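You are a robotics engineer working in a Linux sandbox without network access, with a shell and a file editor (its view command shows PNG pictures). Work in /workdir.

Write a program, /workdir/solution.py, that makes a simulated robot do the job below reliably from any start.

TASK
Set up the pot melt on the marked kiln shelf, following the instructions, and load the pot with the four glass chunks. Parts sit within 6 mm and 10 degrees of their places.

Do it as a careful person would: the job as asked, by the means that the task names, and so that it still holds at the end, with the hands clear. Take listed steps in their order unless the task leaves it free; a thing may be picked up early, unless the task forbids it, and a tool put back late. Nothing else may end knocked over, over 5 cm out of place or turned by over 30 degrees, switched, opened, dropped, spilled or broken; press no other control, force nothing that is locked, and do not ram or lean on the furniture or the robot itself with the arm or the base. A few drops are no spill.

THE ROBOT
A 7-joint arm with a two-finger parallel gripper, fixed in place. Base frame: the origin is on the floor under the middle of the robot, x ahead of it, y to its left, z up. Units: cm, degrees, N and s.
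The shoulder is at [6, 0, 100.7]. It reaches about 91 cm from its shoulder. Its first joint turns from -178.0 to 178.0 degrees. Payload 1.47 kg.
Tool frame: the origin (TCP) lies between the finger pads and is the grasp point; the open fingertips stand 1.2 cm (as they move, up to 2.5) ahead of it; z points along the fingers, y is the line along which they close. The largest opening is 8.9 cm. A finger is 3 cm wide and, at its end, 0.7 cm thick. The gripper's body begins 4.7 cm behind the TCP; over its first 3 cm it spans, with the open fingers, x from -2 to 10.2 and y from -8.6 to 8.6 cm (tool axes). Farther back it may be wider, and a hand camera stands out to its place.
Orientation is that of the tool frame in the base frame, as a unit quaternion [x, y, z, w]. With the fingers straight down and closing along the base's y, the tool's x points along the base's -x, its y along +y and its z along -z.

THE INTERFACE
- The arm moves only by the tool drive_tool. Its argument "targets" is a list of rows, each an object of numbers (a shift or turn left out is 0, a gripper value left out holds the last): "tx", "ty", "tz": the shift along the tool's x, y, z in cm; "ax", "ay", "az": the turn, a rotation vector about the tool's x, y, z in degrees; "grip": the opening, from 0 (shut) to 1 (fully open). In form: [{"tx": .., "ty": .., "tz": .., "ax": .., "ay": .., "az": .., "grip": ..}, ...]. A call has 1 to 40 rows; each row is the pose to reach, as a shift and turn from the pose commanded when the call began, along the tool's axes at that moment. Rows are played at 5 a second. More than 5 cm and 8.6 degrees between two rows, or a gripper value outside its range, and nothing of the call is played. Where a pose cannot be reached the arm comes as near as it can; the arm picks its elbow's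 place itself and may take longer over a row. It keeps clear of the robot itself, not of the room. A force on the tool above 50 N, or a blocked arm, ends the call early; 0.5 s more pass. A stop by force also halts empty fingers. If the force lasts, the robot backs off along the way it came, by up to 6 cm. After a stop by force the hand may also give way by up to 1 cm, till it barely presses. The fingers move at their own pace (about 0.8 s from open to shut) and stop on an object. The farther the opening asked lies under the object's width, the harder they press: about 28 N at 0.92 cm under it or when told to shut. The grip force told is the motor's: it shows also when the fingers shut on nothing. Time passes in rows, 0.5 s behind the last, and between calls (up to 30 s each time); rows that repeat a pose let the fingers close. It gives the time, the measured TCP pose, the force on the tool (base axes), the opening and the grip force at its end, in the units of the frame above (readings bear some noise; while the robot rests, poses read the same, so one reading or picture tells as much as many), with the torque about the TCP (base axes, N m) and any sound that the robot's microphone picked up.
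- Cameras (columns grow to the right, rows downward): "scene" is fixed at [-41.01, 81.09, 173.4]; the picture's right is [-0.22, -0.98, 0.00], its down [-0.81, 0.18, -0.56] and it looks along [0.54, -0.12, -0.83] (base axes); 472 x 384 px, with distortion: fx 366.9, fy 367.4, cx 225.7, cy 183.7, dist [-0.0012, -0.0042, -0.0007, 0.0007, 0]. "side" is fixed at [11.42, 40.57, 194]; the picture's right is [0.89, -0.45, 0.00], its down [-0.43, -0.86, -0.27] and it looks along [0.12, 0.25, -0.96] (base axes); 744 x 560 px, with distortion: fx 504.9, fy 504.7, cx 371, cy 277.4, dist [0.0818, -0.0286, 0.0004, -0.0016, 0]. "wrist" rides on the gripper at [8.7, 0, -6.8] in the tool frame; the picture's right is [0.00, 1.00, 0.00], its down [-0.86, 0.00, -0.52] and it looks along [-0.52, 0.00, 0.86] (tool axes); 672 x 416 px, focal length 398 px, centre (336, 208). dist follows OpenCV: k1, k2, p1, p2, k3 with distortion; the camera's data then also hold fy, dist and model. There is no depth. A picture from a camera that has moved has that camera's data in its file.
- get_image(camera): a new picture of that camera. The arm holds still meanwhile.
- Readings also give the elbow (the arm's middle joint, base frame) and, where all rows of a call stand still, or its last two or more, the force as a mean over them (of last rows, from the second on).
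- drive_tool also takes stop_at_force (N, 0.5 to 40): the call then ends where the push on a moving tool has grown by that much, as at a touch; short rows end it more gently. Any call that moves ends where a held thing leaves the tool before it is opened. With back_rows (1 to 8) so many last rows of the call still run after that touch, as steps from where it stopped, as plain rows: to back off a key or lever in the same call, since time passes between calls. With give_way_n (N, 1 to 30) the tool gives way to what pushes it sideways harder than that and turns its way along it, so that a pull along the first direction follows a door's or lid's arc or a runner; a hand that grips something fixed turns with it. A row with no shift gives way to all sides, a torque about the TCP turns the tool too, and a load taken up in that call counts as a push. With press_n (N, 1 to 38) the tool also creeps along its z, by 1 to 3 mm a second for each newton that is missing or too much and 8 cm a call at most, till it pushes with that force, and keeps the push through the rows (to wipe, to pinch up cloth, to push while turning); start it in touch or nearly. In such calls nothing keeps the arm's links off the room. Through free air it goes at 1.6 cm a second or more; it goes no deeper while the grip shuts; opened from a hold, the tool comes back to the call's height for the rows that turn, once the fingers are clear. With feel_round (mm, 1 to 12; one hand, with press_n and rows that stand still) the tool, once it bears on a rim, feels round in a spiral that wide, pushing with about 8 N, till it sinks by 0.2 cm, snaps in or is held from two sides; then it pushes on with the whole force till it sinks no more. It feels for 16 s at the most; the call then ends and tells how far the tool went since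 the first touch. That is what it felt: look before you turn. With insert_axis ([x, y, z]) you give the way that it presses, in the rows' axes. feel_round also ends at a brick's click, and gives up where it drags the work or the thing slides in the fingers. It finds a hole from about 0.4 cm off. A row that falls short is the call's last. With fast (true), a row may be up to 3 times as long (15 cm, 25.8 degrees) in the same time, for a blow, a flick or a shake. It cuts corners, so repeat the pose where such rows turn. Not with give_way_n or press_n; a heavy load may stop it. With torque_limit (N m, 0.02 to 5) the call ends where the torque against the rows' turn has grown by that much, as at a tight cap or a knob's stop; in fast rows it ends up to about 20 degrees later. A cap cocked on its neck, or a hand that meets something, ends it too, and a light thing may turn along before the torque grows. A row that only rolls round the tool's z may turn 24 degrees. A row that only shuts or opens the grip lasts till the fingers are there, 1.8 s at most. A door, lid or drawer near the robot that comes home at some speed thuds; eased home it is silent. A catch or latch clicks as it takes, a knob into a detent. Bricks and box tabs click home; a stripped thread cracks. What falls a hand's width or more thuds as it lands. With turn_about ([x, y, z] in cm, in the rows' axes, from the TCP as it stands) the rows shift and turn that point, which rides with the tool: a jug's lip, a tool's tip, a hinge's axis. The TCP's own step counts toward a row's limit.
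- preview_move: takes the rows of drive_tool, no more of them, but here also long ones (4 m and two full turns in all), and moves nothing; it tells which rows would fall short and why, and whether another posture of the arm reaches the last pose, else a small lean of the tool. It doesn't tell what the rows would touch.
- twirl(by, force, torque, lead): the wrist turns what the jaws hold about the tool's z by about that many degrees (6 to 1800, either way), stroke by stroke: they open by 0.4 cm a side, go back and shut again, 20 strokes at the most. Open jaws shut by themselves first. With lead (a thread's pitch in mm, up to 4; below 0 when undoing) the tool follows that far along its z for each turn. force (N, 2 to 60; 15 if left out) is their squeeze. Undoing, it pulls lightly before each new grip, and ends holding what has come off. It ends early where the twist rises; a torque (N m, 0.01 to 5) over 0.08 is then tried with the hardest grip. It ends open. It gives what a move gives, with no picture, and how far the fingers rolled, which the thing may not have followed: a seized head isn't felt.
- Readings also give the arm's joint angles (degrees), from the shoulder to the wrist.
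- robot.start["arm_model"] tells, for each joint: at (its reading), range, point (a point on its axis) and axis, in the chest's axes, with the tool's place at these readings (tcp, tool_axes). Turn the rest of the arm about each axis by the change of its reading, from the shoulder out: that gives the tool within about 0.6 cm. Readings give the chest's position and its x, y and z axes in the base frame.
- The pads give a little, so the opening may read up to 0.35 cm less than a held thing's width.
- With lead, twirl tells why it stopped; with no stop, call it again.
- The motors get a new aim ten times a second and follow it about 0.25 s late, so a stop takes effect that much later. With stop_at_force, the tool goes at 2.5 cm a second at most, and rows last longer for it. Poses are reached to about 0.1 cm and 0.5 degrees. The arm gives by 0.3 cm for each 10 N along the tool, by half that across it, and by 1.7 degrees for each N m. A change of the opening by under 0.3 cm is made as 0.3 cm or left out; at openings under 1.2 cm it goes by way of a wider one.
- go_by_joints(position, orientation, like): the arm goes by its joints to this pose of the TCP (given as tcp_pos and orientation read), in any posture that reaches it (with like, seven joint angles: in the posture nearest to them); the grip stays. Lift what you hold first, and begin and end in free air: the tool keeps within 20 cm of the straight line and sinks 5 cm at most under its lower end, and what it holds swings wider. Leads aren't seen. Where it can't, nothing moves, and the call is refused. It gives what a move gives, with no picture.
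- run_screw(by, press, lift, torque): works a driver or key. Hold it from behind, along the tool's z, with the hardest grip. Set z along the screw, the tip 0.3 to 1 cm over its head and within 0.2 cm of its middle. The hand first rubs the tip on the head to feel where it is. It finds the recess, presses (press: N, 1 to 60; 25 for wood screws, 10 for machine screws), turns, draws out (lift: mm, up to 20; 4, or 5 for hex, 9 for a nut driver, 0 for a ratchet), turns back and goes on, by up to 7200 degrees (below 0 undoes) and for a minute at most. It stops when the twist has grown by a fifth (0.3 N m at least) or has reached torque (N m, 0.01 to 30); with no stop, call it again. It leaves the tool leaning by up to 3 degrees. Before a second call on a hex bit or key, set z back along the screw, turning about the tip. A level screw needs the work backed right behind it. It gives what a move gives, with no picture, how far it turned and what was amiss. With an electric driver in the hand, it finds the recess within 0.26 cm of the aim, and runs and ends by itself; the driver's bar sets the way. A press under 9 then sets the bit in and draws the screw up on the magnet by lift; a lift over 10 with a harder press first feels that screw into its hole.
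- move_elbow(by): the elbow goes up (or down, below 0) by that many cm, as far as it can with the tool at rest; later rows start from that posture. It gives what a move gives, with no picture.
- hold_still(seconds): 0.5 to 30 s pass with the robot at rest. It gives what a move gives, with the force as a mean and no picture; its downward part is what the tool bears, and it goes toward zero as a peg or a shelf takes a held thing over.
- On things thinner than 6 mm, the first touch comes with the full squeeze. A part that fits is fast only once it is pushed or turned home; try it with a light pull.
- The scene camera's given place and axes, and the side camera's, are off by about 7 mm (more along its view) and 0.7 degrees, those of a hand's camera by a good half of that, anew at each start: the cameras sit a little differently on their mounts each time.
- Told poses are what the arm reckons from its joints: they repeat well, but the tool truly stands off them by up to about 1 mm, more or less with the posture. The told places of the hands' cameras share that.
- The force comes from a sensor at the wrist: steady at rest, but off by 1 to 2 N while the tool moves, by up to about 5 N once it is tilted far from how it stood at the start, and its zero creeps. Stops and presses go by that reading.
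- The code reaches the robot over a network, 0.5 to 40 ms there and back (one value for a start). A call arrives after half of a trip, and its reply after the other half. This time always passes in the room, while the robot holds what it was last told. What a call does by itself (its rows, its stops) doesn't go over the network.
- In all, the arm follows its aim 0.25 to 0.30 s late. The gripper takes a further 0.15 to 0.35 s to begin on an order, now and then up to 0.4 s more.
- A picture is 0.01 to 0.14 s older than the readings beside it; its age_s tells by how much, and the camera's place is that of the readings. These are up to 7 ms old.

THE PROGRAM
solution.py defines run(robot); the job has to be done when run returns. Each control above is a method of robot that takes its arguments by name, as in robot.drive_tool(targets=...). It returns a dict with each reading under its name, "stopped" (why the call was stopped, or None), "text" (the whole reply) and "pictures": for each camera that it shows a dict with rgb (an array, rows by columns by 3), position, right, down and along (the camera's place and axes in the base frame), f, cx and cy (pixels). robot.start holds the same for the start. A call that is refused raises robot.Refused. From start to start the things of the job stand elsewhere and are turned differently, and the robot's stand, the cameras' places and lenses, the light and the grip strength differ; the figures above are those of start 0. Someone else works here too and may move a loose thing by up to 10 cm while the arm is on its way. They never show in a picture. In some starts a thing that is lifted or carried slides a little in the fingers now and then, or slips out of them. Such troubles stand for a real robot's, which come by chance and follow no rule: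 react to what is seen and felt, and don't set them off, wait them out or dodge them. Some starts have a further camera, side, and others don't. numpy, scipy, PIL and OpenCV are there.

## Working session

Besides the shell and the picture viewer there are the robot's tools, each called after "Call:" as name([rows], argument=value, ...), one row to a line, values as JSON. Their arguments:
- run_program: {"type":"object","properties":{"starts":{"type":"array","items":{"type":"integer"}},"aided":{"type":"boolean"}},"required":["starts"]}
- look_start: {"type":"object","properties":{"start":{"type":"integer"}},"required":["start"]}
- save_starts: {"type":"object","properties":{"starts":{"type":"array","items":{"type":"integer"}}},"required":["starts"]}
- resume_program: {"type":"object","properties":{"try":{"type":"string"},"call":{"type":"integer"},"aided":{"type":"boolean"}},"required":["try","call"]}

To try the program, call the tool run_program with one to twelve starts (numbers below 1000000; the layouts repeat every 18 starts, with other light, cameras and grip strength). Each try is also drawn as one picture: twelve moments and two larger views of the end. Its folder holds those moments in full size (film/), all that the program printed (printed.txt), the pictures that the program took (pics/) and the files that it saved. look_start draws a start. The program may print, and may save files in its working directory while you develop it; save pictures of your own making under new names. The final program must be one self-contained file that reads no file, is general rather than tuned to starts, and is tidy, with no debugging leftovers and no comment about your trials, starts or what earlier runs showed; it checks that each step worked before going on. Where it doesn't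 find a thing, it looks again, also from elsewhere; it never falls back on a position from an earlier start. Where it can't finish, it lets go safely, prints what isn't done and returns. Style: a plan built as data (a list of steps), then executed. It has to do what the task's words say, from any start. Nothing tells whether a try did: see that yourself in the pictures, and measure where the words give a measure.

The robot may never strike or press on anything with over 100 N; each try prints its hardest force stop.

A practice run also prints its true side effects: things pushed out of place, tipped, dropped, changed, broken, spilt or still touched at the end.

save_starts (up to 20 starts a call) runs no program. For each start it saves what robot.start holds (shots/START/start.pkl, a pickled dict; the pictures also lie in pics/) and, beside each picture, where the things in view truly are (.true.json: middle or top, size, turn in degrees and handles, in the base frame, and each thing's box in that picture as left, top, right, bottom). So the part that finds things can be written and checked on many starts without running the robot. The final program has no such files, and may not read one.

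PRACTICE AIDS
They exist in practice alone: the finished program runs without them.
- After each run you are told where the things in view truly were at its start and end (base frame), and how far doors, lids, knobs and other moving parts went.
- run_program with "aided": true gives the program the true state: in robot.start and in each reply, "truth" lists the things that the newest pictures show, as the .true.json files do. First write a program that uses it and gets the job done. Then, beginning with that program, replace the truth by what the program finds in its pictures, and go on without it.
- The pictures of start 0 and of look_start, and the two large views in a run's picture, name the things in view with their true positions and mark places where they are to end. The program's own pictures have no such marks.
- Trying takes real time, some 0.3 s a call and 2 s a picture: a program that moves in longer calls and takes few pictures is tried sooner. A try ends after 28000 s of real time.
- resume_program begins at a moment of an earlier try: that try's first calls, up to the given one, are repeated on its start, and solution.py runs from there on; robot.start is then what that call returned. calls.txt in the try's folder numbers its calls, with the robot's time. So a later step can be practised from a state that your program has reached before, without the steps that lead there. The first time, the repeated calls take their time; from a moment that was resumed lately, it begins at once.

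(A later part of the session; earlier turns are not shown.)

```bash
cd /workdir; cat src/g_job.py; cat dev/hooks.py dev/inject.py; cat dev/tr.sh dev/ed.py dev/lib.py dev/show.py; ls dev runs
```

```text
# ---------------------------------------------------------------------------------------------
# The job
# ---------------------------------------------------------------------------------------------

@dataclass(frozen=True)
class Step:
    """One part to put in its place, which is given in the shelf's frame."""
    words: str
    kind: str
    place: tuple


BAR_LEVEL = SHELF_TOP + NOTCH_FLOOR
POT_LEVEL = BAR_LEVEL + BAR_SIDE - POT_FOOT
CHUNK_LEVEL = POT_LEVEL + POT_FLOOR
SLOT = 1.25

PLAN = [
    Step("the ring on the circle", "ring", (0, 0, SHELF_TOP)),
    Step("a post on the far left square", "post", (-POST_X, POST_Y, SHELF_TOP)),
    Step("a post on the far right square", "post", (POST_X, POST_Y, SHELF_TOP)),
    Step("a post on the near left square", "post", (-POST_X, -POST_Y, SHELF_TOP)),
    Step("a post on the near right square", "post", (POST_X, -POST_Y, SHELF_TOP)),
    Step("a bar in the far notches", "bar", (0, POST_Y, BAR_LEVEL)),
    Step("a bar in the near notches", "bar", (0, -POST_Y, BAR_LEVEL)),
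    Step("the pot on the bars", "pot", (0, 0, POT_LEVEL)),
    Step("the yellow chunk in the pot", "yellow chunk", (-SLOT, -SLOT, CHUNK_LEVEL)),
    Step("the green chunk in the pot", "green chunk", (SLOT, -SLOT, CHUNK_LEVEL)),
    Step("the white chunk in the pot", "white chunk", (-SLOT, SLOT, CHUNK_LEVEL)),
    Step("the blue chunk in the pot", "blue chunk", (SLOT, SLOT, CHUNK_LEVEL)),
]

LIES_OVER = {"ring": ("pot", "bar"), "post": ("pot", "bar"), "bar": ("pot",)}
ATTEMPTS = 12


def nearest_alike(kind, frame, to):
    if not kind.period:
        return shifted(spin(bearing(to[:3, 0])), frame[:3, 3])
    return min(alike(kind, frame), key=lambda f: gap(f, to)[1])


class Job:
    def __init__(self, robot):
        self.arm = Arm(robot)
        self.scene = Scene(self.arm)
        self.handler = Handler(self.scene)

    # Where things belong

    def undone(self):
        return [step for step in PLAN if all(part.step != step for part in self.scene.parts)]

    def placed(self, *names):
        return [part for name in names for part in self.scene.of_kind(KINDS[name]) if part.step]

    def supports(self, step):
        """The parts that this step's part will rest on."""
        if step.kind == "bar":
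            return [post for post in self.placed("post") if post.step.place[1] == step.place[1]]
        return self.placed("bar") if step.kind == "pot" else self.placed("pot") if "chunk" in step.kind else []

    def place_of(self, step):
        """The step's place, moved to suit the parts that it rests on."""
        frame = self.scene.shelf @ pose(step.place)
        if step.kind == "bar":
            left, right = sorted((apply(inv(frame), post.middle) for post in self.supports(step)), key=tuple)
            return frame @ pose((0, (left[1] + right[1]) / 2, 0), (0, 0, bearing(right - left)))
        if step.kind == "pot":
            across = np.mean([apply(inv(frame), bar.middle)[1] for bar in self.supports(step)])
            return frame @ pose((0, across, 0))
        if "chunk" in step.kind:
            return shifted(frame, (self.supports(step)[0].pose - self.scene.shelf)[:3, 3] * (1, 1, 0))
        return frame

    def targets(self, step):
        """The poses in which the step's part may be let go."""
        kind, place = KINDS[step.kind], self.place_of(step)
        if kind.shape is not CHUNK:
            return Targets.of([(frame, 0.0) for frame in alike(kind, place)])
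        x, y = np.sign(step.place[:2])
        tilts = ((0, 0, 0), (10 * y, 0, 0), (0, -10 * x, 0))
        spots = [(0, height) for height in np.arange(0.8, 4.5, 0.4)] + [(0.25, 2.4), (0.6, 2.4), (0.25, 2.8), (1.0, 2.8)]
        return Targets.of([(frame, 3 * height + 10 * inward + 0.05 * norm(tilt))
                           for (inward, height), tilt in product(spots, tilts)
                           for frame in alike(kind, place @ pose((-x * inward, -y * inward, 0), tilt)
                                              @ pose(height * UP))],
                          seated=False)

    def fault(self, part, step, slack):
        """What is wrong with how the part sits in this step's place, or None."""
        if part.kind.shape is CHUNK:
            return None if self.scene.in_pot(part) else "is not in the pot"
        distance, angle = gap(part.pose, nearest_alike(part.kind, self.scene.shelf @ pose(step.place), part.pose))
        return f"sits {distance:.1f} cm and {angle:.0f} degrees off" if distance > slack or angle > 14 * slack else None

    # One step

    def put_in_place(self, parts, step):
        handler, scene = self.handler, self.scene

        def targets_now(view):
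            if not scene.shelf_stays([view]):
                raise Mishap("the shelf is not seen where it was")
            if any(scene.confirm(support, [view]) is False for support in self.supports(step)):
                raise Mishap(f"what the {step.kind} is to rest on is not seen in its place")
            return self.targets(step)

        grasp = handler.choose(parts, self.targets(step))
        handler.take(grasp)
        handler.put(targets_now)
        self.check(grasp.part, step)

    def check(self, part, step):
        """Measures the part in its place."""
        scene, kind = self.scene, part.kind
        part.pose = nearest_alike(kind, self.place_of(step), part.pose)
        if kind.shape is CHUNK:
            view = scene.look_at(part.middle, 26, 0, 31)
            looks = scene.looks_of(kind, part.middle)
            middles = likely_middles(view, looks, part.middle[2], self.supports(step)[0].middle, 3)
            part.pose = (sweep(view, looks, middles, turns_of(kind), scene.bodies(part), 1) + [part.pose])[0]
        else:
            self.arm.grip(6.5)
            view = self.arm.look()
        if not scene.confirm(part, [view], 0.25 if kind.shape is CHUNK else CONVINCING - 0.1):
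            scene.find_again(part, [view])
            raise Mishap(f"the {kind.name} was not seen in its place")
        fault = self.fault(part, step, 0.35)
        if fault:
            raise Mishap(f"the {kind.name} {fault}")
        part.step = step

    def covers(self, kind):
        """The placed parts that lie over such a part on the shelf, the uppermost first."""
        return self.placed(*LIES_OVER.get(kind.name, ()))

    def clear_away(self, part):
        """Sets the part on a free place of the bench; if it is hemmed in, a neighbour goes first."""
        scene = self.scene
        neighbours = sorted((other for other in scene.parts if other.kind is not KILN_SOCKET and not scene.in_pot(other)),
                            key=lambda other: other.kind.shape.distance(apply(inv(other.pose), part.middle)))
        uppermost = [(self.covers(other.kind) if other.step else []) + [other] for other in neighbours[:4]]
        for candidate in dict.fromkeys([part] + [pile[0] for pile in uppermost]):
            try:
                return self.handler.park(candidate)
            except NoWay as reason:
                print(f"Making room: {reason}.")
        raise Mishap(f"the {part.kind.name} can't be got at")

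    def advance(self, step):
        """Does the next thing that this step needs."""
        scene, kind = self.scene, KINDS[step.kind]
        if scene.misses(kind):
            scene.survey(rests=LIES)
        loose = [part for part in scene.loose() if part.kind is kind]
        if not loose:
            raise Mishap(f"no {kind.name} is to be found")
        for part in loose:
            if not self.fault(part, step, 0.35):
                part.step = step
                return
        strays = [part for part in scene.loose() if scene.over_shelf(part.middle) and not scene.in_pot(part)]
        in_the_way = self.covers(kind) + [part for part in strays if part.kind.shape is not kind.shape]
        in_the_way += [part for part in loose if kind.shape is POST and tilt_of(part.pose) > 35]
        if in_the_way:
            return self.clear_away(max(in_the_way, key=lambda part: part.heights.max()))
        choice = [part for part in loose if part in strays] or loose
        try:
            self.put_in_place(choice, step)
        except NoWay as reason:
            print(f"Putting {step.words}: {reason}; making room first.")
            self.clear_away(choice[0])

    # The whole

    def inspect(self):
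        """Looks the set-up over, and takes back the steps whose parts are no longer in their places."""
        scene = self.scene
        top = apply(scene.shelf, BAR_LEVEL * UP)
        views = [scene.look_at(top, 34, roll, lean) for roll, lean in ((0, 31), (70, 10), (0, 8))]
        if not scene.shelf_stays(views):
            scene.find_shelf_again()
            raise Mishap("the shelf had been moved")
        for part in [part for part in scene.parts if part.step]:
            if scene.confirm(part, views, 0.2) is False:
                print(f"A {part.kind.name} is no longer seen in its place.")
                scene.find_again(part, views)
            elif self.fault(part, part.step, 0.5):
                print(f"A {part.kind.name} now {self.fault(part, part.step, 0.5)}.")
                part.step = None

    def recover(self):
        """Leaves the hand empty and clear after a mishap, and finds out how things stand."""
        arm, scene, handler = self.arm, self.scene, self.handler
        near_shelf = norm((arm.pose - scene.shelf)[:2, 3]) < 22
        if handler.grasp:
            arm.grip(0)
            if handler.holding():
                handler.set_back()
        lost, handler.grasp = handler.grasp, None
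        if lost:
            lost.part.pose = shifted(lost.origin, (arm.pose @ lost.held - lost.origin)[:3, 3] * (1, 1, 0))
            scene.find_again(lost.part)
        if near_shelf:
            self.inspect()

    def get_ready(self):
        self.scene.find_shelf()
        self.scene.survey(self.scene.calibrate())

    def carry_out(self):
        """Works through the plan; after the last step and after each mishap, what is done is checked."""
        attempts, troubled, inspected = Counter(), False, False
        while troubled or self.undone() or not inspected:
            ready = self.scene.known is not None
            step = self.undone()[0] if ready and self.undone() else None
            attempts[step] += 1
            if attempts[step] > ATTEMPTS:
                return
            try:
                if troubled and ready:
                    self.recover()
                troubled = False
                if not ready:
                    self.get_ready()
                elif self.undone():
                    inspected = False
                    self.advance(self.undone()[0])
                else:
                    self.inspect()
                    inspected = True
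            except (Mishap, self.arm.robot.Refused) as mishap:
                print(f"{f'Putting {step.words}' if step else 'Looking'}: {mishap}.")
                troubled = True

    def withdraw(self):
        """Lets go of what may still be held, on whatever lies below, and takes the hand clear."""
        arm = self.arm
        if self.handler.grasp:
            if self.handler.holding():
                arm.feel(shifted(arm.pose, (self.scene.level - arm.pose[2, 3]) * UP), 0.5, 4)
            self.handler.release()
        if self.scene.shelf is not None:
            arm.rise(self.scene.level + 26)


def run(robot):
    job = Job(robot)
    job.carry_out()
    try:
        job.withdraw()
    except (Mishap, robot.Refused) as mishap:
        print(f"Taking the hand clear: {mishap}.")
    undone = [step.words for step in job.undone()]
    print("Not done: " + "; ".join(undone) + "." if undone else "The pot melt is set up and loaded.")


# ---- development hooks ----
import pickle as _pk, time as _tm
_LOG, _T = [], {'truth': [], 'now': 0, 'n': 0}
def _p(*a):
    line = '[%.0f] ' % _T['now'] + ' '.join(str(x) for x in a)
    open('trace.txt', 'a').write(line + '\n')
def _f(m): return '(%.2f %.2f %.2f y%.1f t%.1f)' % (*m[:3, 3], bearing(m[:3, 0]), angle_between(m[:3, 2], UP))
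def _err(part):
    key = part.kind.name.split()[0]
    T = [t for t in _T['truth'] if key in t['name'].split() and ('chunk' in t['name']) == ('chunk' in part.kind.name) and 'centre' in t]
    if not T: return '?'
    t = min(T, key=lambda t: norm(part.middle - t['centre']))
    return 'err %s a%.0f tilt%s' % (np.round(part.middle - t['centre'], 2), wrap(bearing(part.pose[:3, 0]) - t['yaw'], part.kind.period or 1e-3), t.get('tilt'))
_read0 = Arm._read
def _read(self, reply):
    _T['now'] = reply['time_s']; r = _read0(self, reply); _T['n'] += 1
    if r and 'left the tool' in r: _p('   SLIP at', np.round(self.pose[:3, 3], 1))
    elif r: _p('   stopped:', r[:90] if 'as much as was asked' not in r else 'touch', reply['ft_force'])
    if 'sound' in reply['text'] or 'thud' in reply['text']: _p('   SOUND', {k: v for k, v in reply.items() if 'sound' in k or 'heard' in k})
    return r
Arm._read = _read
def _look(self):
    r = self.robot.get_image(camera="wrist"); pic = r["pictures"]["wrist"]; _T['truth'] = r.get('truth', [])
    v = View(pic, self.opening, self.optics); v.no = len(_LOG)
    sc = _T['job'].scene
    _LOG.append(dict(pic={k: x for k, x in pic.items() if k != 'rgb'}, png=cv2.imencode('.png', np.asarray(pic['rgb']))[1], opening=self.opening, truth=_T['truth'], t=_T['now'], mount=self.optics.mount, colour=self.optics.bench_colour,
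                     shelf=sc.shelf, parts=[(p.kind.name, p.pose.copy(), p.step and p.step.words) for p in sc.parts], joints=self.joints, held=_T['job'].handler.grasp and (_T['job'].handler.grasp.part.kind.name, _T['job'].handler.grasp.held.copy())))
    return v
Arm.look = _look
def _wrap(cls, name, after):
    f0 = getattr(cls, name)
    def f(self, *a, **k):
        try: r = f0(self, *a, **k)
        except Mishap as e:
            _p('  !!', name, e); raise
        after(self, r, *a); return r
    setattr(cls, name, f)
_init0 = Job.__init__
def _init(self, robot): _T['job'] = self; _init0(self, robot)
Job.__init__ = _init
_wrap(Scene, 'calibrate', lambda s, r: _p('shelf', _f(s.shelf), np.round(s.arm.optics.mount[:3, 3], 2), np.round(turn_of(s.arm.optics.mount), 2), 'pics', len(_LOG)))
_wrap(Scene, 'survey', lambda s, r, *a: _p('survey pics', len(_LOG), ' '.join('%s %.2f/%d' % (p.kind.name[:4], p.score, p.sightings) for p in s.parts)))
_wrap(Scene, 'find_again', lambda s, r, p, *v: _p('  FIND_AGAIN', p.kind.name, _f(p.pose), '->', _f(s.parts[-1].pose), s.parts[-1].kind.name, 'sc %.2f' % s.parts[-1].score, _err(s.parts[-1]), 'pic', len(_LOG) - 1))
_wrap(Handler, 'choose', lambda s, g, *a: _p(g.part.kind.name, 'cost %.1f open %.1f tilt %.0f/%.0f roll %.0f/%.0f spare %.1f/%.1f' % (g.cost, g.opening, angle_between(g.tool[:3, 2], -UP), 180 - tilt_of(g.target @ inv(g.held)), roll_of(g.tool), roll_of(g.target @ inv(g.held)), spare_reach(g.tool), spare_reach(g.target @ inv(g.held)))))
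_wrap(Handler, 'aim_at', lambda s, r, g: _p('  aim pic', len(_LOG) - 1, _f(g.part.pose), _err(g.part), 'q', np.round(s.arm.joints).astype(int)))
_wrap(Handler, 'measure_held', lambda s, r: _p('  held pic', len(_LOG) - 1, 'sc %.2f' % s.grasp.part.score, np.round(s.grasp.held[:3, 3], 2), _f(s.grasp.part.pose), _err(s.grasp.part), 'open', s.arm.opening))
_rel0 = Handler.release
def _rel(self):
    g = self.grasp; g.target is None or _p('  release', np.round((self.arm.pose @ g.held - g.target)[:3, 3], 2), 'a %.1f' % gap(self.arm.pose @ g.held, g.target)[1], 'z %.2f' % ((self.arm.pose @ g.held)[2, 3] - self.scene.level), 'q', np.round(self.arm.joints).astype(int)); _rel0(self)
Handler.release = _rel
_wrap(Job, 'check', lambda s, r, p, st: _p('  check pic', len(_LOG) - 1, _f(inv(s.scene.shelf) @ p.pose), _err(p), 'sc %.2f' % p.score))
_wrap(Job, 'inspect', lambda s, r: _p('INSPECT pic', len(_LOG) - 1, ' '.join('%s %.2f' % (p.kind.name[:4], p.score) for p in s.scene.parts if p.step)))
_ss0 = Scene.shelf_score
def _ss(self, views, frame):
    r = _ss0(self, views, frame)
    if r < 0.7: _p('  LOW shelf score %.2f' % r)
    return r
Scene.shelf_score = _ss
_wrap(Scene, 'shift_shelf', lambda s, r, f: _p('  SHIFT shelf', _f(f)))
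_print0 = print
def print(*a): _p('PRINT', *a); _print0(*a)
def _verdict(robot):
    T = {}
    for cam in ('scene', 'wrist'):
        for t in robot.get_image(camera=cam).get('truth', []):
            if 'centre' in t: T[(t['name'], tuple(t['centre']))] = t
    T = list(T.values()); sh = [t for t in T if 'shelf' in t['name']]
    if not sh: return
    S = inv(pose(sh[0]['centre'], (0, 0, sh[0]['yaw']))); out = []
    for t in T:
        n = t['name']; c = apply(S, t['centre']); a = np.abs(c[:2]); y = abs(wrap(t['yaw'] - sh[0]['yaw'], 180))
        if 'chunk' in n: out.append('%s(%.1f %.1f %.1f a%.0f t%d)' % (n[:2], c[0], c[1], c[2] - 7.7, wrap(y, 90), t['tilt']))
        for k, p, z, rnd in (('ring', (0, 0), 1.8, 1), ('post', (7.2, 2.9), 3.2, 0), ('bar', (0, 2.9), 5.5, 0), ('pot', (0, 0), 8.3, 1)):
            if k in n.split(): out.append('%s %.2f%s' % (k, norm(np.r_[a - p, c[2] - z]), '' if rnd or y < 1.5 else '/%.0f' % y))
    _p('VERDICT', *out)

_run0 = run
def run(robot):
    t0 = _tm.process_time()
    try: _run0(robot); _verdict(robot)
    finally:
        _pk.dump(_LOG, open('log.pkl', 'wb')); print('time', _T['now'], 'calls', _T['n'], 'pics', len(_LOG), 'cpu %.0f' % (_tm.process_time() - t0))


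# ---- injected troubles (practice only) ----
_RATE = dict(RATES)
_move0 = Arm.move
def _move(self, goal, opening=None, pace=4.0):
    h = _T['job'].handler; plan = _T.get('drop')
    if plan is not None and h.grasp and _T.get('travel'):
        d = gap(self.pose, goal)[0]
        if plan[0] < d:
            n = int(np.clip(np.ceil(max(plan[0] / 2.5, self._extent(goal)[1] * plan[0] / d / 6)), 1, 30)); sh = np.linspace(0, plan[0] / d, n + 1)[1:]
            sh = np.r_[sh, np.minimum(1, sh[-1] + np.array([1, 2, 2.5, 2.5]) * min(plan[1], 6 * d / max(1, self._extent(goal)[1])) / d)]
            rows = self._rows(self._way(goal, sh))
            for r in rows[max(0, n - 1):]: r['grip'] = (self.opening + 1.5) / FULL_OPENING
            _T['drop'] = None; self._read(self.robot.drive_tool(targets=rows)); _p('INJECT drop', h.grasp.part.kind.name, np.round(self.pose[:3, 3], 1), 'shelf frame', np.round(apply(inv(h.scene.shelf), self.pose[:3, 3]), 1))
            self.grip(min(8, self.opening + 1)); self.move(shifted(self.pose, 3 * UP))
            raise Mishap('injected slip')
        plan[0] -= d
    _move0(self, goal, opening, pace)
Arm.move = _move
_travel0 = Handler.travel
def _travel(self, goal, opening=None):
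    rng = _T.setdefault('rng', np.random.default_rng(int(np.asarray(self.arm.robot.start['pictures']['wrist']['rgb']).astype(int).sum())))
    _T['drop'] = None
    if self.grasp:
        k = self.grasp.part.kind.name.split()[-1]; done = _T.setdefault('dropped', Counter())
        if rng.random() < _RATE.get(k, 0) and done[self.grasp.part.kind.name] < 1 + (k == 'post'):
            done[self.grasp.part.kind.name] += 1
            _T['drop'] = [rng.uniform(0.5, 14) if rng.random() < EARLY else rng.uniform(10, 8 + gap(self.arm.pose, goal)[0]), rng.uniform(0.5, 2.5)]
    elif rng.random() < _RATE.get('shelf', 0) and not _T.get('shelved'):
        _T['shelved'] = True; s = self.scene
        _T['shift'] = lambda: s.shift_shelf(shifted(s.shelf, rng.uniform(3, 10) * heading(rng.uniform(0, 360))) @ spin(rng.uniform(-20, 20)))
    _T['travel'] = True
    try: _travel0(self, goal, opening)
    finally: _T['travel'] = False
Handler.travel = _travel
#!/bin/sh
# tr.sh RUN : the notable lines of each trace
for d in /workdir/runs/$1*; do echo "== $(basename $d)"; grep -E "PRINT|SHIFT|LOW|INJECT|SLIP|FIND|INSPECT|VERDICT|stopped: [^t]|SOUND" $d/trace.txt | grep -v "PRINT time" | cut -c1-260; done
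import glob
def sub(k, a, b):
    f=glob.glob('/workdir/src/%s_*.py'%k)[0] if len(k)==1 else k
    s=open(f).read(); assert s.count(a)==1, (f,s.count(a),a[:70]); open(f,'w').write(s.replace(a,b))
def between(k, a, z, b):
    f=glob.glob('/workdir/src/%s_*.py'%k)[0]; s=open(f).read(); i=s.index(a); j=s.index(z,i) if z else len(s); open(f,'w').write(s[:i]+b+s[j:])
import sys, pickle, glob, time
src=''.join(open(f).read() for f in sorted(glob.glob('/workdir/src/*.py')))
exec(compile(src,'/tmp/all.py','exec')); open('/tmp/all.py','w').write(src)
np.set_printoptions(suppress=True,linewidth=200,precision=3)
def kind_of(name):
    for k in KINDS:
        if k.split()[0] in name.split() and ('chunk' in k)==('chunk' in name): return KINDS[k]
def overlay(view,bodies,k=1.0,gamma=0.8,crop=None):
    s=view.signal; g=s[...,0]+(s[...,2]-s[...,1])/4.5
    rgb=np.dstack([g+s[...,1]/1.5,g,g-s[...,2]/1.5]).clip(0,255)
    im=cv2.resize((255*(rgb/255)**gamma).astype(np.uint8),None,fx=k,fy=k,interpolation=cv2.INTER_CUBIC)
    for i,(shape,frame) in enumerate(bodies):
        e=view.edges_of(shape,frame,bodies[:i]+bodies[i+1:]) 
        for u in view.project(apply(frame,e[:,:3])): cv2.circle(im,tuple(np.round(((u+.5)*k-.5)*8).astype(int)),7,(0,255,0),-1,cv2.LINE_AA,3)
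    return im
def save(tiles,cols,f='/tmp/a.png'):
    tiles=list(tiles)
    while len(tiles)%cols: tiles.append(tiles[0]*0)
    cv2.imwrite(f,np.vstack([np.hstack(tiles[i:i+cols]) for i in range(0,len(tiles),cols)])[...,::-1])
def load(run):
    if not run.startswith('/'): run=sorted(glob.glob(f'/workdir/runs/*{run}'))[-1]
    return pickle.load(open(run+'/log.pkl','rb'))
def view_of(L,i,mount=None):
    e=L[i]; op=Optics(); op.mount=L[-1]['mount'] if mount is None else mount; op.bench_colour=L[-1]['colour']
    return View(dict(e['pic'],rgb=cv2.imdecode(e['png'],-1)),e['opening'],op)
def bodies_of(e):
    K=dict(KINDS,socket=KILN_SOCKET)
    return ([(SHELF,e['shelf'])] if e['shelf'] is not None else [])+[(K[n].shape,p) for n,p,s in e['parts']]
from lib import *
# show.py run cols scale idx... ; overlay uses the belief at the NEXT picture when idx has a +
L=load(sys.argv[1]); tiles=[]
for a in sys.argv[4:]:
    i=int(a.rstrip('+n')); e=L[min(i+1,len(L)-1)] if a.endswith('+') else L[i]
    im=overlay(view_of(L,i),[] if a.endswith('n') else bodies_of(e),float(sys.argv[3])); cv2.putText(im,'%s t=%.0f'%(a,L[i]['t']),(5,18),0,.6,(255,255,0),2); tiles.append(im)
save(tiles,int(sys.argv[2]))
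dev:
base.py
build.sh
chunk_blue.npy
chunk_green.npy
chunk_views.py
chunk_white.npy
chunk_yellow.npy
colors.py
core0.py
crop.py
dbg1.py
dbg2.py
dims.py
ed.py
exp_pot.py
exp_shelf.py
fing.py
fing2.py
fit_chunks.py
fit_marks.py
fit_marks2.py
hooks.py
inject.py
lib.py
mounts.pkl
mounts2.pkl
mounts3.pkl
sheet.py
show.py
t_col.py
t_find.py
t_held.py
t_heldchunk.py
t_notch.py
t_plan.py
t_pot.py
t_scores.py
t_shelf.py
tr.sh

runs:
002_start10
003_start10
004_start2
005_start0
005_start1
005_start2
005_start3
005_start4
005_start5
006_start4
007_start1
008_start1
008_start2
008_start3
008_start4
009_start0
009_start1
009_start4
009_start5
009_start6
009_start7
010_start7
010_start8
011_start7
012_start7
013_start7
014_start7
014_start8
014_start9
015_start10
015_start11
015_start12
015_start13
015_start14
015_start15
016_start0
016_start1
016_start16
016_start17
016_start2
016_start3
016_start4
016_start5
016_start6
017_start18
017_start19
017_start20
017_start21
017_start22
017_start23
```

View /workdir/start0/pics/000_side.png

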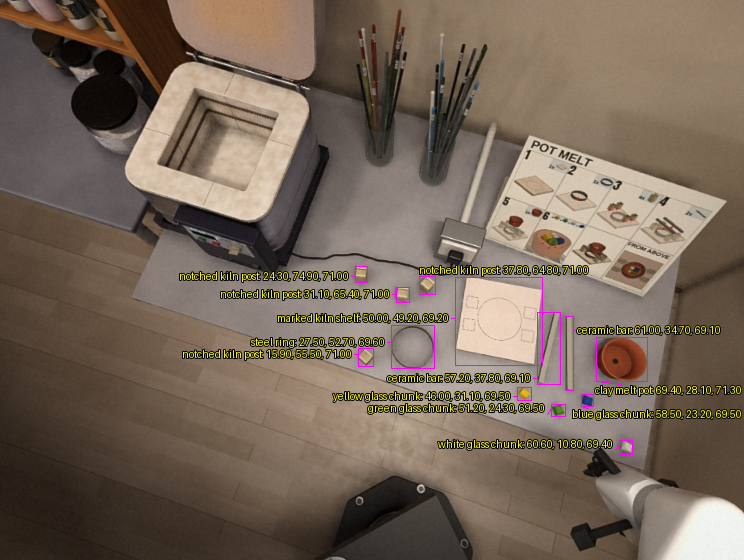

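```bash
cd /workdir; dev/tr.sh 017; ls runs/017_start18
```

```text
== 017_start18
[188] INJECT drop post [37.8 61.  81.6] shelf frame [-16.9   1.7  13. ]
[191] PRINT Putting a post on the far right square: injected slip.
[213]   FIND_AGAIN post (37.66 61.05 68.53 y145.8 t0.0) -> (34.78 62.10 69.81 y113.6 t90.0) post sc 0.79 err [0.05 0.12 0.01] a-0 tilt90 pic 33
[226] INSPECT pic 36 ring 0.78 post 0.74
[247] INJECT drop post [28.7 54.6 82.5] shelf frame [-20.2  -8.9  14. ]
[250] PRINT Putting a post on the far right square: injected slip.
[272]   FIND_AGAIN post (29.89 55.21 69.81 y113.6 t90.0) -> (28.13 62.98 69.81 y54.4 t90.0) post sc 0.74 err [0.01 0.06 0.01] a89 tilt90 pic 45
[284] INSPECT pic 48 ring 0.80 post 0.74
[347]   FIND_AGAIN post (26.48 50.51 68.82 y134.8 t12.0) -> (26.53 50.36 68.53 y134.6 t0.0) post sc 0.79 err [ 0.03  0.06 -0.03] a-0 tilt0 pic 59
[486]   FIND_AGAIN bar (61.03 34.70 68.52 y57.6 t0.0) -> (67.13 36.68 68.49 y57.8 t4.7) bar sc 0.81 err [-0.03  0.05 -0.01] a-0 tilt0 pic 87
[486] PRINT Putting a bar in the far notches: the bar was not where it had been.
[509] INJECT drop bar [60.6 44.8 81. ] shelf frame [11.1  2.9 12.5]
[512] PRINT Putting a bar in the far notches: injected slip.
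[541]   FIND_AGAIN bar (57.98 44.53 68.49 y57.7 t4.7) -> (65.48 61.95 68.58 y130.7 t6.5) bar sc 0.50 err [ 5.24 20.91 -1.12] a-71 tilt93 pic 97
[555] INSPECT pic 100 ring 0.74 post 0.72 post 0.76 post 0.74 post 0.80
[565] PRINT Putting a bar in the far notches: the way down was not free.
[577] INSPECT pic 105 ring 0.74 post 0.74 post 0.75 post 0.75 post 0.78
[588] PRINT Putting a bar in the far notches: the way down was not free.
[600] INSPECT pic 110 ring 0.74 post 0.74 post 0.76 post 0.74 post 0.78
[611] PRINT Putting a bar in the far notches: the way down was not free.
[623] INSPECT pic 115 ring 0.74 post 0.73 post 0.77 post 0.75 post 0.79
[633] PRINT Putting a bar in the far notches: the way down was not free.
[646] INSPECT pic 120 ring 0.73 post 0.73 post 0.76 post 0.74 post 0.79
[656] PRINT Putting a bar in the far notches: the way down was not free.
[669] INSPECT pic 125 ring 0.74 post 0.72 post 0.76 post 0.75 post 0.77
[680] PRINT Putting a bar in the far notches: the way down was not free.
[692] INSPECT pic 130 ring 0.75 post 0.74 post 0.77 post 0.74 post 0.77
[703] PRINT Putting a bar in the far notches: the way down was not free.
[715] INSPECT pic 135 ring 0.74 post 0.74 post 0.76 post 0.75 post 0.78
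[726] PRINT Putting a bar in the far notches: the way down was not free.
[738] INSPECT pic 140 ring 0.74 post 0.73 post 0.77 post 0.75 post 0.77
[749] PRINT Putting a bar in the far notches: the way down was not free.
[762] INSPECT pic 145 ring 0.73 post 0.73 post 0.75 post 0.75 post 0.77
[773] PRINT Putting a bar in the far notches: the way down was not free.
[776] PRINT Not done: a bar in the far notches; a bar in the near notches; the pot on the bars; the yellow chunk in the pot; the green chunk in the pot; the white chunk in the pot; the blue chunk in the pot.
[776] VERDICT ring 0.22 post 0.15 post 0.02 post 0.08 post 0.11 bar 14.04/83 bar 13.76/56 pot 29.40 bl(22.8 -15.3 -7.4 a9 t0) wh(32.1 -23.8 -7.5 a14 t0) gr(16.3 -19.0 -7.4 a26 t0) ye(8.1 -16.8 -7.4 a-25 t0)
== 017_start19
[137] INJECT drop ring [42.9 32.1 78.4] shelf frame [-8.7 -9.4 10. ]
[140] PRINT Putting the ring on the circle: injected slip.
[161]   FIND_AGAIN ring (39.53 35.81 68.45 y0.0 t0.0) -> (37.29 33.70 69.16 y0.2 t7.9) ring sc 0.87 err [-0.05 -0.05 -0.05] a-0 tilt8 pic 23
[174] INSPECT pic 26 
[319]   FIND_AGAIN post (23.07 43.21 68.45 y130.3 t0.0) -> (27.94 37.64 68.45 y137.0 t0.0) post sc 0.83 err [-0.06 -0.06 -0.11] a-0 tilt0 pic 54
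[319] PRINT Putting a post on the near left square: the post was not where it had been.
[485] INJECT drop pot [65.3 25.  83.1] shelf frame [12.9 -0.  14.6]
[488] PRINT Putting the pot on the bars: injected slip.
[509]   FIND_AGAIN pot (68.71 21.95 68.45 y0.0 t0.0) -> (66.99 23.25 68.45 y0.1 t0.0) pot sc 0.86 err [-0.01  0.05 -0.05] a-0 tilt0 pic 91
[522] INSPECT pic 94 post 0.77 post 0.75 post 0.85 bar 0.81 bar 0.87 ring 0.72 post 0.78
[696]    SOUND {'heard': 'thud'}
[696] INJECT drop blue chunk [64.3 18.  85.5] shelf frame [16.7 -5.9 17. ]
[699] PRINT Putting the blue chunk in the pot: injected slip.
[719]   FIND_AGAIN blue chunk (65.32 18.35 68.45 y59.2 t0.0) -> (67.50 -0.68 68.45 y61.2 t0.0) blue chunk sc 0.84 err [-0.    0.02 -0.1 ] a0 tilt0 pic 128
[734] INSPECT pic 131 post 0.76 post 0.74 post 0.81 bar 0.77 yell 0.80 gree 0.75 whit 0.75 bar 0.73 ring 0.75 post 0.77 pot 0.79
[787] INSPECT pic 140 post 0.74 post 0.75 post 0.82 bar 0.77 yell 0.80 gree 0.79 whit 0.76 bar 0.74 ring 0.74 post 0.79 pot 0.79 blue 0.65
[787] PRINT The pot melt is set up and loaded.
[787] VERDICT ring 0.10 post 0.09 post 0.12 post 0.07 post 0.07 bar 0.14 bar 0.01 pot 0.00 bl(2.2 1.5 0.4 a12 t57) wh(-0.4 1.4 -0.1 a-6 t0) gr(1.6 -1.2 0.0 a-10 t0) ye(-1.3 -1.0 0.0 a1 t0)
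== 017_start20
[112] INJECT drop ring [33.5 57.8 79.6] shelf frame [-14.8  -6.7  11. ]
[115] PRINT Putting the ring on the circle: injected slip.
[156]   FIND_AGAIN ring (29.92 61.23 68.50 y-0.0 t0.0) -> (71.46 20.49 68.50 y0.0 t0.0) ring sc 0.15 err [ 41.66 -41.51  -2.9 ] a-0 tilt37 pic 25
[171] INSPECT pic 28 
[175] PRINT A ring is not seen where it was; looking for it.
[202]   FIND_AGAIN ring (71.46 20.49 68.50 y0.0 t0.0) -> (71.34 19.82 69.74 y-120.3 t26.3) ring sc 0.44 err [ 41.08 -42.01  -1.77] a-0 tilt37 pic 35
[202] PRINT Putting the ring on the circle: a ring had been moved.
[206] PRINT A ring is not seen where it was; looking for it.
[234]   FIND_AGAIN ring (71.34 19.82 69.74 y-120.3 t26.3) -> (71.22 19.88 69.96 y-111.8 t24.3) ring sc 0.43 err [ 40.99 -42.    -1.53] a0 tilt37 pic 42
[234] PRINT Putting the ring on the circle: a ring had been moved.
[238] PRINT A ring is not seen where it was; looking for it.
[266]   FIND_AGAIN ring (71.22 19.88 69.96 y-111.8 t24.3) -> (71.10 19.89 70.01 y-104.3 t22.8) ring sc 0.44 err [ 40.89 -42.01  -1.48] a-0 tilt37 pic 49
[266] PRINT Putting the ring on the circle: a ring had been moved.
[270] PRINT A ring is not seen where it was; looking for it.
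[297]   FIND_AGAIN ring (71.10 19.89 70.01 y-104.3 t22.8) -> (71.00 20.11 70.10 y-100.1 t20.6) ring sc 0.46 err [ 40.82 -41.82  -1.37] a-0 tilt37 pic 56
[297] PRINT Putting the ring on the circle: a ring had been moved.
[304] PRINT Putting the ring on the circle: there is no way to take a ring and put it down; making room first.
[305] PRINT Making room: there is no way to take a ring and put it down.
[364]   FIND_AGAIN pot (13.59 70.65 68.53 y45.1 t0.2) -> (13.60 70.86 68.50 y0.1 t0.0) pot sc 0.91 err [0.   0.06 0.  ] a-0 tilt0 pic 69
[371] PRINT A ring is not seen where it was; looking for it.
[413]   FIND_AGAIN ring (71.04 20.32 70.10 y-86.8 t20.6) -> (29.60 63.13 68.50 y0.0 t0.0) ring sc 0.32 err [-0.1   0.33 -2.4 ] a-0 tilt30 pic 81
[413] PRINT Putting the ring on the circle: a ring had been moved.
[426] INSPECT pic 84 
[429] PRINT A post is not seen where it was; looking for it.
[443]   FIND_AGAIN post (27.35 63.25 68.50 y121.1 t0.0) -> (29.20 62.20 68.50 y144.1 t0.0) post sc 0.83 err [ 0.    0.1  -0.06] a0 tilt0 pic 89
[480]   FIND_AGAIN ring (29.59 63.16 68.50 y0.0 t0.0) -> (30.11 62.58 71.10 y-114.5 t29.7) ring sc 0.85 err [-0.05  0.07  0.06] a0 tilt30 pic 97
[480] PRINT Putting the ring on the circle: the ring was not where it had been.
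[491] INSPECT pic 100 
[766] INJECT drop pot [17.6 68.4 82.5] shelf frame [-31.9 -15.2  14. ]
[769] PRINT Putting the pot on the bars: injected slip.
[790]   FIND_AGAIN pot (13.74 70.75 68.50 y0.1 t0.0) -> (14.95 70.79 68.50 y0.1 t0.0) pot sc 0.91 err [0.05 0.09 0.  ] a-0 tilt0 pic 158
[892]   LOW shelf score 0.70
[892]   LOW shelf score 0.70
[966]    SOUND {'heard': 'thud'}
[966] INJECT drop blue chunk [49.3 30.3 85.5] shelf frame [16.9 -6.5 17. ]
[969] PRINT Putting the blue chunk in the pot: injected slip.
[989]   FIND_AGAIN blue chunk (50.16 30.56 68.50 y20.9 t0.0) -> (54.54 36.21 68.50 y40.9 t0.0) blue chunk sc 0.81 err [ 0.04  0.01 -0.05] a1 tilt0 pic 192
[1003] INSPECT pic 195 post 0.75 post 0.74 post 0.71 bar 0.72 bar 0.66 yell 0.80 gree 0.79 whit 0.74 post 0.70 ring 0.65 pot 0.79
[1059] INSPECT pic 204 post 0.73 post 0.73 post 0.69 bar 0.70 bar 0.67 yell 0.81 gree 0.79 whit 0.73 post 0.69 ring 0.62 pot 0.79 blue 0.76
[1059] PRINT The pot melt is set up and loaded.
[1059] VERDICT ring 0.00 post 0.02 post 0.12 post 0.09 post 0.02 bar 0.10 bar 0.05 pot 0.00 bl(1.6 0.7 0.0 a-2 t0) wh(-1.1 1.0 -0.1 a1 t0) gr(1.6 -1.6 0.0 a4 t0) ye(-1.3 -1.2 0.0 a-2 t0)
== 017_start21
[130] INJECT drop post [22.3 61.6 81.5] shelf frame [-30.2 -11.7  12.9]
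[133] PRINT Putting a post on the far left square: injected slip.
[154]   FIND_AGAIN post (22.39 61.89 68.52 y159.9 t0.0) -> (22.50 61.58 68.52 y164.9 t0.0) post sc 0.86 err [ 0.   -0.12 -0.04] a-1 tilt0 pic 25
[212]    SOUND {'heard': 'thud'}
[212] INJECT drop post [23.4 65.8 82.5] shelf frame [-32.1  -7.8  14. ]
[215] PRINT Putting a post on the far right square: injected slip.
[237]   FIND_AGAIN post (23.61 65.98 68.52 y116.4 t0.0) -> (20.10 67.99 69.80 y-63.7 t90.0) post sc 0.75 err [ 0.02 -0.07  0.  ] a-12 tilt90 pic 41
[297]   FIND_AGAIN post (33.57 54.81 69.77 y-151.0 t89.9) -> (33.40 54.75 69.80 y-96.0 t90.0) post sc 0.78 err [-0.01 -0.13  0.  ] a-66 tilt90 pic 52
[368]   FIND_AGAIN post (31.52 56.05 68.61 y-30.0 t0.0) -> (31.53 55.95 68.52 y150.1 t0.0) post sc 0.84 err [ 0.03 -0.05 -0.04] a0 tilt0 pic 63
[518]   FIND_AGAIN bar (60.41 32.38 68.51 y52.1 t0.0) -> (57.64 27.37 68.51 y51.7 t0.0) bar sc 0.86 err [-0.06 -0.03  0.01] a-0 tilt0 pic 90
[518] PRINT Putting a bar in the far notches: the bar was not where it had been.
[538]    SLIP at [57.7 27.5 74.3]
[538] PRINT Putting a bar in the far notches: a move was stopped: stopped in row 6: the held thing left the tool; the commanded pose is now the measured one.
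[560]   FIND_AGAIN bar (57.72 27.49 68.51 y51.6 t0.0) -> (58.50 26.57 68.51 y51.1 t0.0) bar sc 0.87 err [-0.   -0.03  0.01] a0 tilt90 pic 98
[660] INJECT drop pot [71.8 31.  81.2] shelf frame [27.1 -1.2 12.7]
[663] PRINT Putting the pot on the bars: injected slip.
[685]   FIND_AGAIN pot (76.00 32.18 68.52 y0.0 t0.0) -> (72.55 31.43 68.52 y0.0 t0.0) pot sc 0.86 err [-0.05 -0.07  0.02] a0 tilt0 pic 121
[739] INJECT drop yellow chunk [73.2 22.7 80.6] shelf frame [33.7 -6.3 12. ]
[742] PRINT Putting the yellow chunk in the pot: injected slip.
[764]   FIND_AGAIN yellow chunk (72.70 22.34 68.52 y119.1 t0.0) -> (75.51 27.41 68.52 y27.7 t0.0) yellow chunk sc 0.87 err [ 0.01 -0.09  0.07] a-0 tilt177 pic 137
[859] INJECT drop white chunk [67.9 21.  77.9] shelf frame [ 30.9 -11.1   9.4]
[862] PRINT Putting the white chunk in the pot: injected slip.
[884]   FIND_AGAIN white chunk (67.14 20.54 68.52 y26.8 t0.0) -> (59.09 21.67 68.52 y18.5 t0.0) white chunk sc 0.78 err [-0.21 -0.03 -0.03] a-3 tilt112 pic 158
[952] INJECT drop blue chunk [61.6 23.8 85.6] shelf frame [ 24.4 -13.3  17. ]
[955] PRINT Putting the blue chunk in the pot: injected slip.
[976]   FIND_AGAIN blue chunk (62.46 24.07 68.52 y106.3 t0.0) -> (74.35 24.99 68.52 y20.2 t0.0) blue chunk sc 0.62 err [ 0.15 -0.11 -0.13] a-9 tilt80 pic 173
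[1025] INSPECT pic 182 ring 0.77 post 0.71 post 0.73 bar 0.75 gree 0.59 post 0.71 post 0.72 bar 0.79 pot 0.83 yell 0.67 whit 0.67 blue 0.58
[1025] PRINT The pot melt is set up and loaded.
[1025] VERDICT ring 0.14 post 0.11 post 0.06 post 0.06 post 0.09 bar 0.06 bar 0.06 pot 0.22 bl(1.6 1.7 0.1 a-4 t80) wh(-0.8 1.3 0.0 a9 t115) gr(2.2 -2.0 0.0 a0 t106) ye(-0.6 -1.2 -0.1 a3 t177)
== 017_start22
[128] INJECT drop post [18.3 38.  81.5] shelf frame [  0.8 -25.1  13. ]
[131] PRINT Putting a post on the far left square: injected slip.
[154]   FIND_AGAIN post (18.28 38.10 68.45 y135.3 t0.0) -> (16.86 39.47 69.73 y89.0 t90.0) post sc 0.74 err [ 0.04 -0.07 -0.07] a39 tilt90 pic 26
[214]   FIND_AGAIN post (24.65 40.70 68.67 y59.8 t12.0) -> (24.65 40.64 68.45 y59.4 t0.0) post sc 0.83 err [ 0.05 -0.06 -0.11] a0 tilt0 pic 37
[462] INJECT drop pot [44.8 21.6 83.4] shelf frame [-2.7  5.9 14.9]
[465] PRINT Putting the pot on the bars: injected slip.
[496]   FIND_AGAIN pot (48.02 18.46 68.45 y0.0 t0.0) -> (49.84 17.44 68.73 y41.7 t9.4) pot sc 0.84 err [-0.   -0.04 -0.11] a-0 tilt9 pic 89
[509] INSPECT pic 92 ring 0.64 post 0.71 post 0.73 post 0.73 bar 0.82 bar 0.84 post 0.80
[564] INJECT drop yellow chunk [42.8  8.4 79.2] shelf frame [ 8.9 12.5 10.8]
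[567] PRINT Putting the yellow chunk in the pot: injected slip.
[589]   FIND_AGAIN yellow chunk (43.81 7.74 68.45 y55.8 t0.0) -> (42.53 6.70 68.45 y71.7 t0.0) yellow chunk sc 0.69 err [-0.07  0.   -0.2 ] a1 tilt85 pic 108
[604] INSPECT pic 111 ring 0.53 post 0.68 post 0.71 post 0.73 bar 0.68 bar 0.71 post 0.71 pot 0.85
[765] INSPECT pic 138 ring 0.54 post 0.68 post 0.72 post 0.73 bar 0.69 bar 0.72 gree 0.72 blue 0.72 whit 0.78 post 0.71 pot 0.82 yell 0.69
[765] PRINT The pot melt is set up and loaded.
[765] VERDICT ring 0.14 post 0.20 post 0.06 post 0.22 post 0.12 bar 0.16 bar 0.20 pot 0.28 bl(1.1 2.1 0.0 a-1 t0) wh(-1.1 1.1 -0.1 a-4 t0) gr(1.4 -0.5 0.0 a5 t0) ye(-1.1 -1.1 0.1 a1 t85)
== 017_start23
[262] INJECT drop post [24.  70.3 82. ] shelf frame [-35.4  -2.4  13.5]
[266] PRINT Putting a post on the near left square: injected slip.
[289]   FIND_AGAIN post (23.67 70.71 68.44 y132.1 t0.0) -> (24.64 71.76 69.72 y134.4 t90.0) post sc 0.86 err [-0.02  0.07 -0.08] a0 tilt90 pic 44
[352]   FIND_AGAIN post (29.95 49.77 69.92 y-120.0 t89.8) -> (30.02 49.77 69.72 y60.3 t90.0) post sc 0.86 err [-0.   -0.02 -0.08] a0 tilt90 pic 55
[416]   FIND_AGAIN post (27.81 51.00 68.59 y-150.0 t0.5) -> (27.83 50.97 68.44 y29.6 t0.0) post sc 0.78 err [-0.07  0.07 -0.12] a-0 tilt0 pic 66
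[521] INJECT drop bar [58.3 35.1 79.8] shelf frame [13.7 -2.1 11.3]
[524] PRINT Putting a bar in the far notches: injected slip.
[546]   FIND_AGAIN bar (59.38 37.88 68.43 y45.0 t0.0) -> (58.18 37.06 69.70 y75.9 t9.9) bar sc 0.80 err [-0.12  0.12 -0.11] a-0 tilt88 pic 89
[559] INSPECT pic 92 ring 0.81 post 0.78 post 0.78 post 0.76 post 0.71
[592] PRINT Putting a bar in the far notches: the bar sits 0.5 cm and 0 degrees off.
[607] INSPECT pic 102 ring 0.76 post 0.76 post 0.77 post 0.71 post 0.73
[698] INJECT drop pot [66.1 31.4 82.4] shelf frame [21.8  0.9 14. ]
[701] PRINT Putting the pot on the bars: injected slip.
[723]   FIND_AGAIN pot (69.88 29.30 68.44 y0.1 t0.0) -> (65.68 32.55 68.44 y0.1 t0.0) pot sc 0.88 err [-0.02  0.05 -0.06] a-0 tilt0 pic 125
[736] INSPECT pic 128 ring 0.65 post 0.79 post 0.70 post 0.70 bar 0.79 post 0.68 bar 0.84
[838] INJECT drop green chunk [53.3 23.5 85. ] shelf frame [ 18.6 -13.8  16.5]
[841] PRINT Putting the green chunk in the pot: injected slip.
[866]   FIND_AGAIN green chunk (53.76 22.84 68.44 y38.2 t0.0) -> (51.14 17.78 68.44 y17.0 t0.0) green chunk sc 0.78 err [-0.06  0.08 -0.11] a-18 tilt115 pic 150
[871] PRINT A blue chunk is not seen where it was; looking for it.
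[885]   FIND_AGAIN blue chunk (56.51 18.23 68.44 y-1.5 t0.0) -> (58.21 15.44 68.44 y25.0 t0.0) blue chunk sc 0.81 err [ 0.01  0.04 -0.11] a-1 tilt0 pic 155
[913]   LOW shelf score 0.69
[951]   LOW shelf score 0.69
[985] INJECT drop blue chunk [57.3 15.2 84.7] shelf frame [ 27.4 -16.6  16.2]
[988] PRINT Putting the blue chunk in the pot: injected slip.
[1010]   FIND_AGAIN blue chunk (58.14 15.57 68.44 y26.6 t0.0) -> (61.59 9.96 68.44 y26.7 t0.0) blue chunk sc 0.81 err [-0.01 -0.04 -0.11] a1 tilt110 pic 175
[1061] INSPECT pic 184 ring 0.62 post 0.73 post 0.69 post 0.76 bar 0.73 yell 0.72 whit 0.76 post 0.71 bar 0.67 pot 0.79 gree 0.52 blue 0.30
[1061] PRINT The pot melt is set up and loaded.
[1061] VERDICT ring 0.14 post 0.11 post 0.02 post 0.11 post 0.09 bar 0.30 bar 0.09 pot 0.14 bl(1.3 0.9 0.1 a6 t83) wh(-1.2 1.6 -0.1 a8 t0) gr(0.6 -1.4 0.0 a11 t108) ye(-1.5 -1.0 0.0 a1 t0)
calls.txt
film
film.png
log.pkl
pics
printed.txt
solution.py
trace.txt
```

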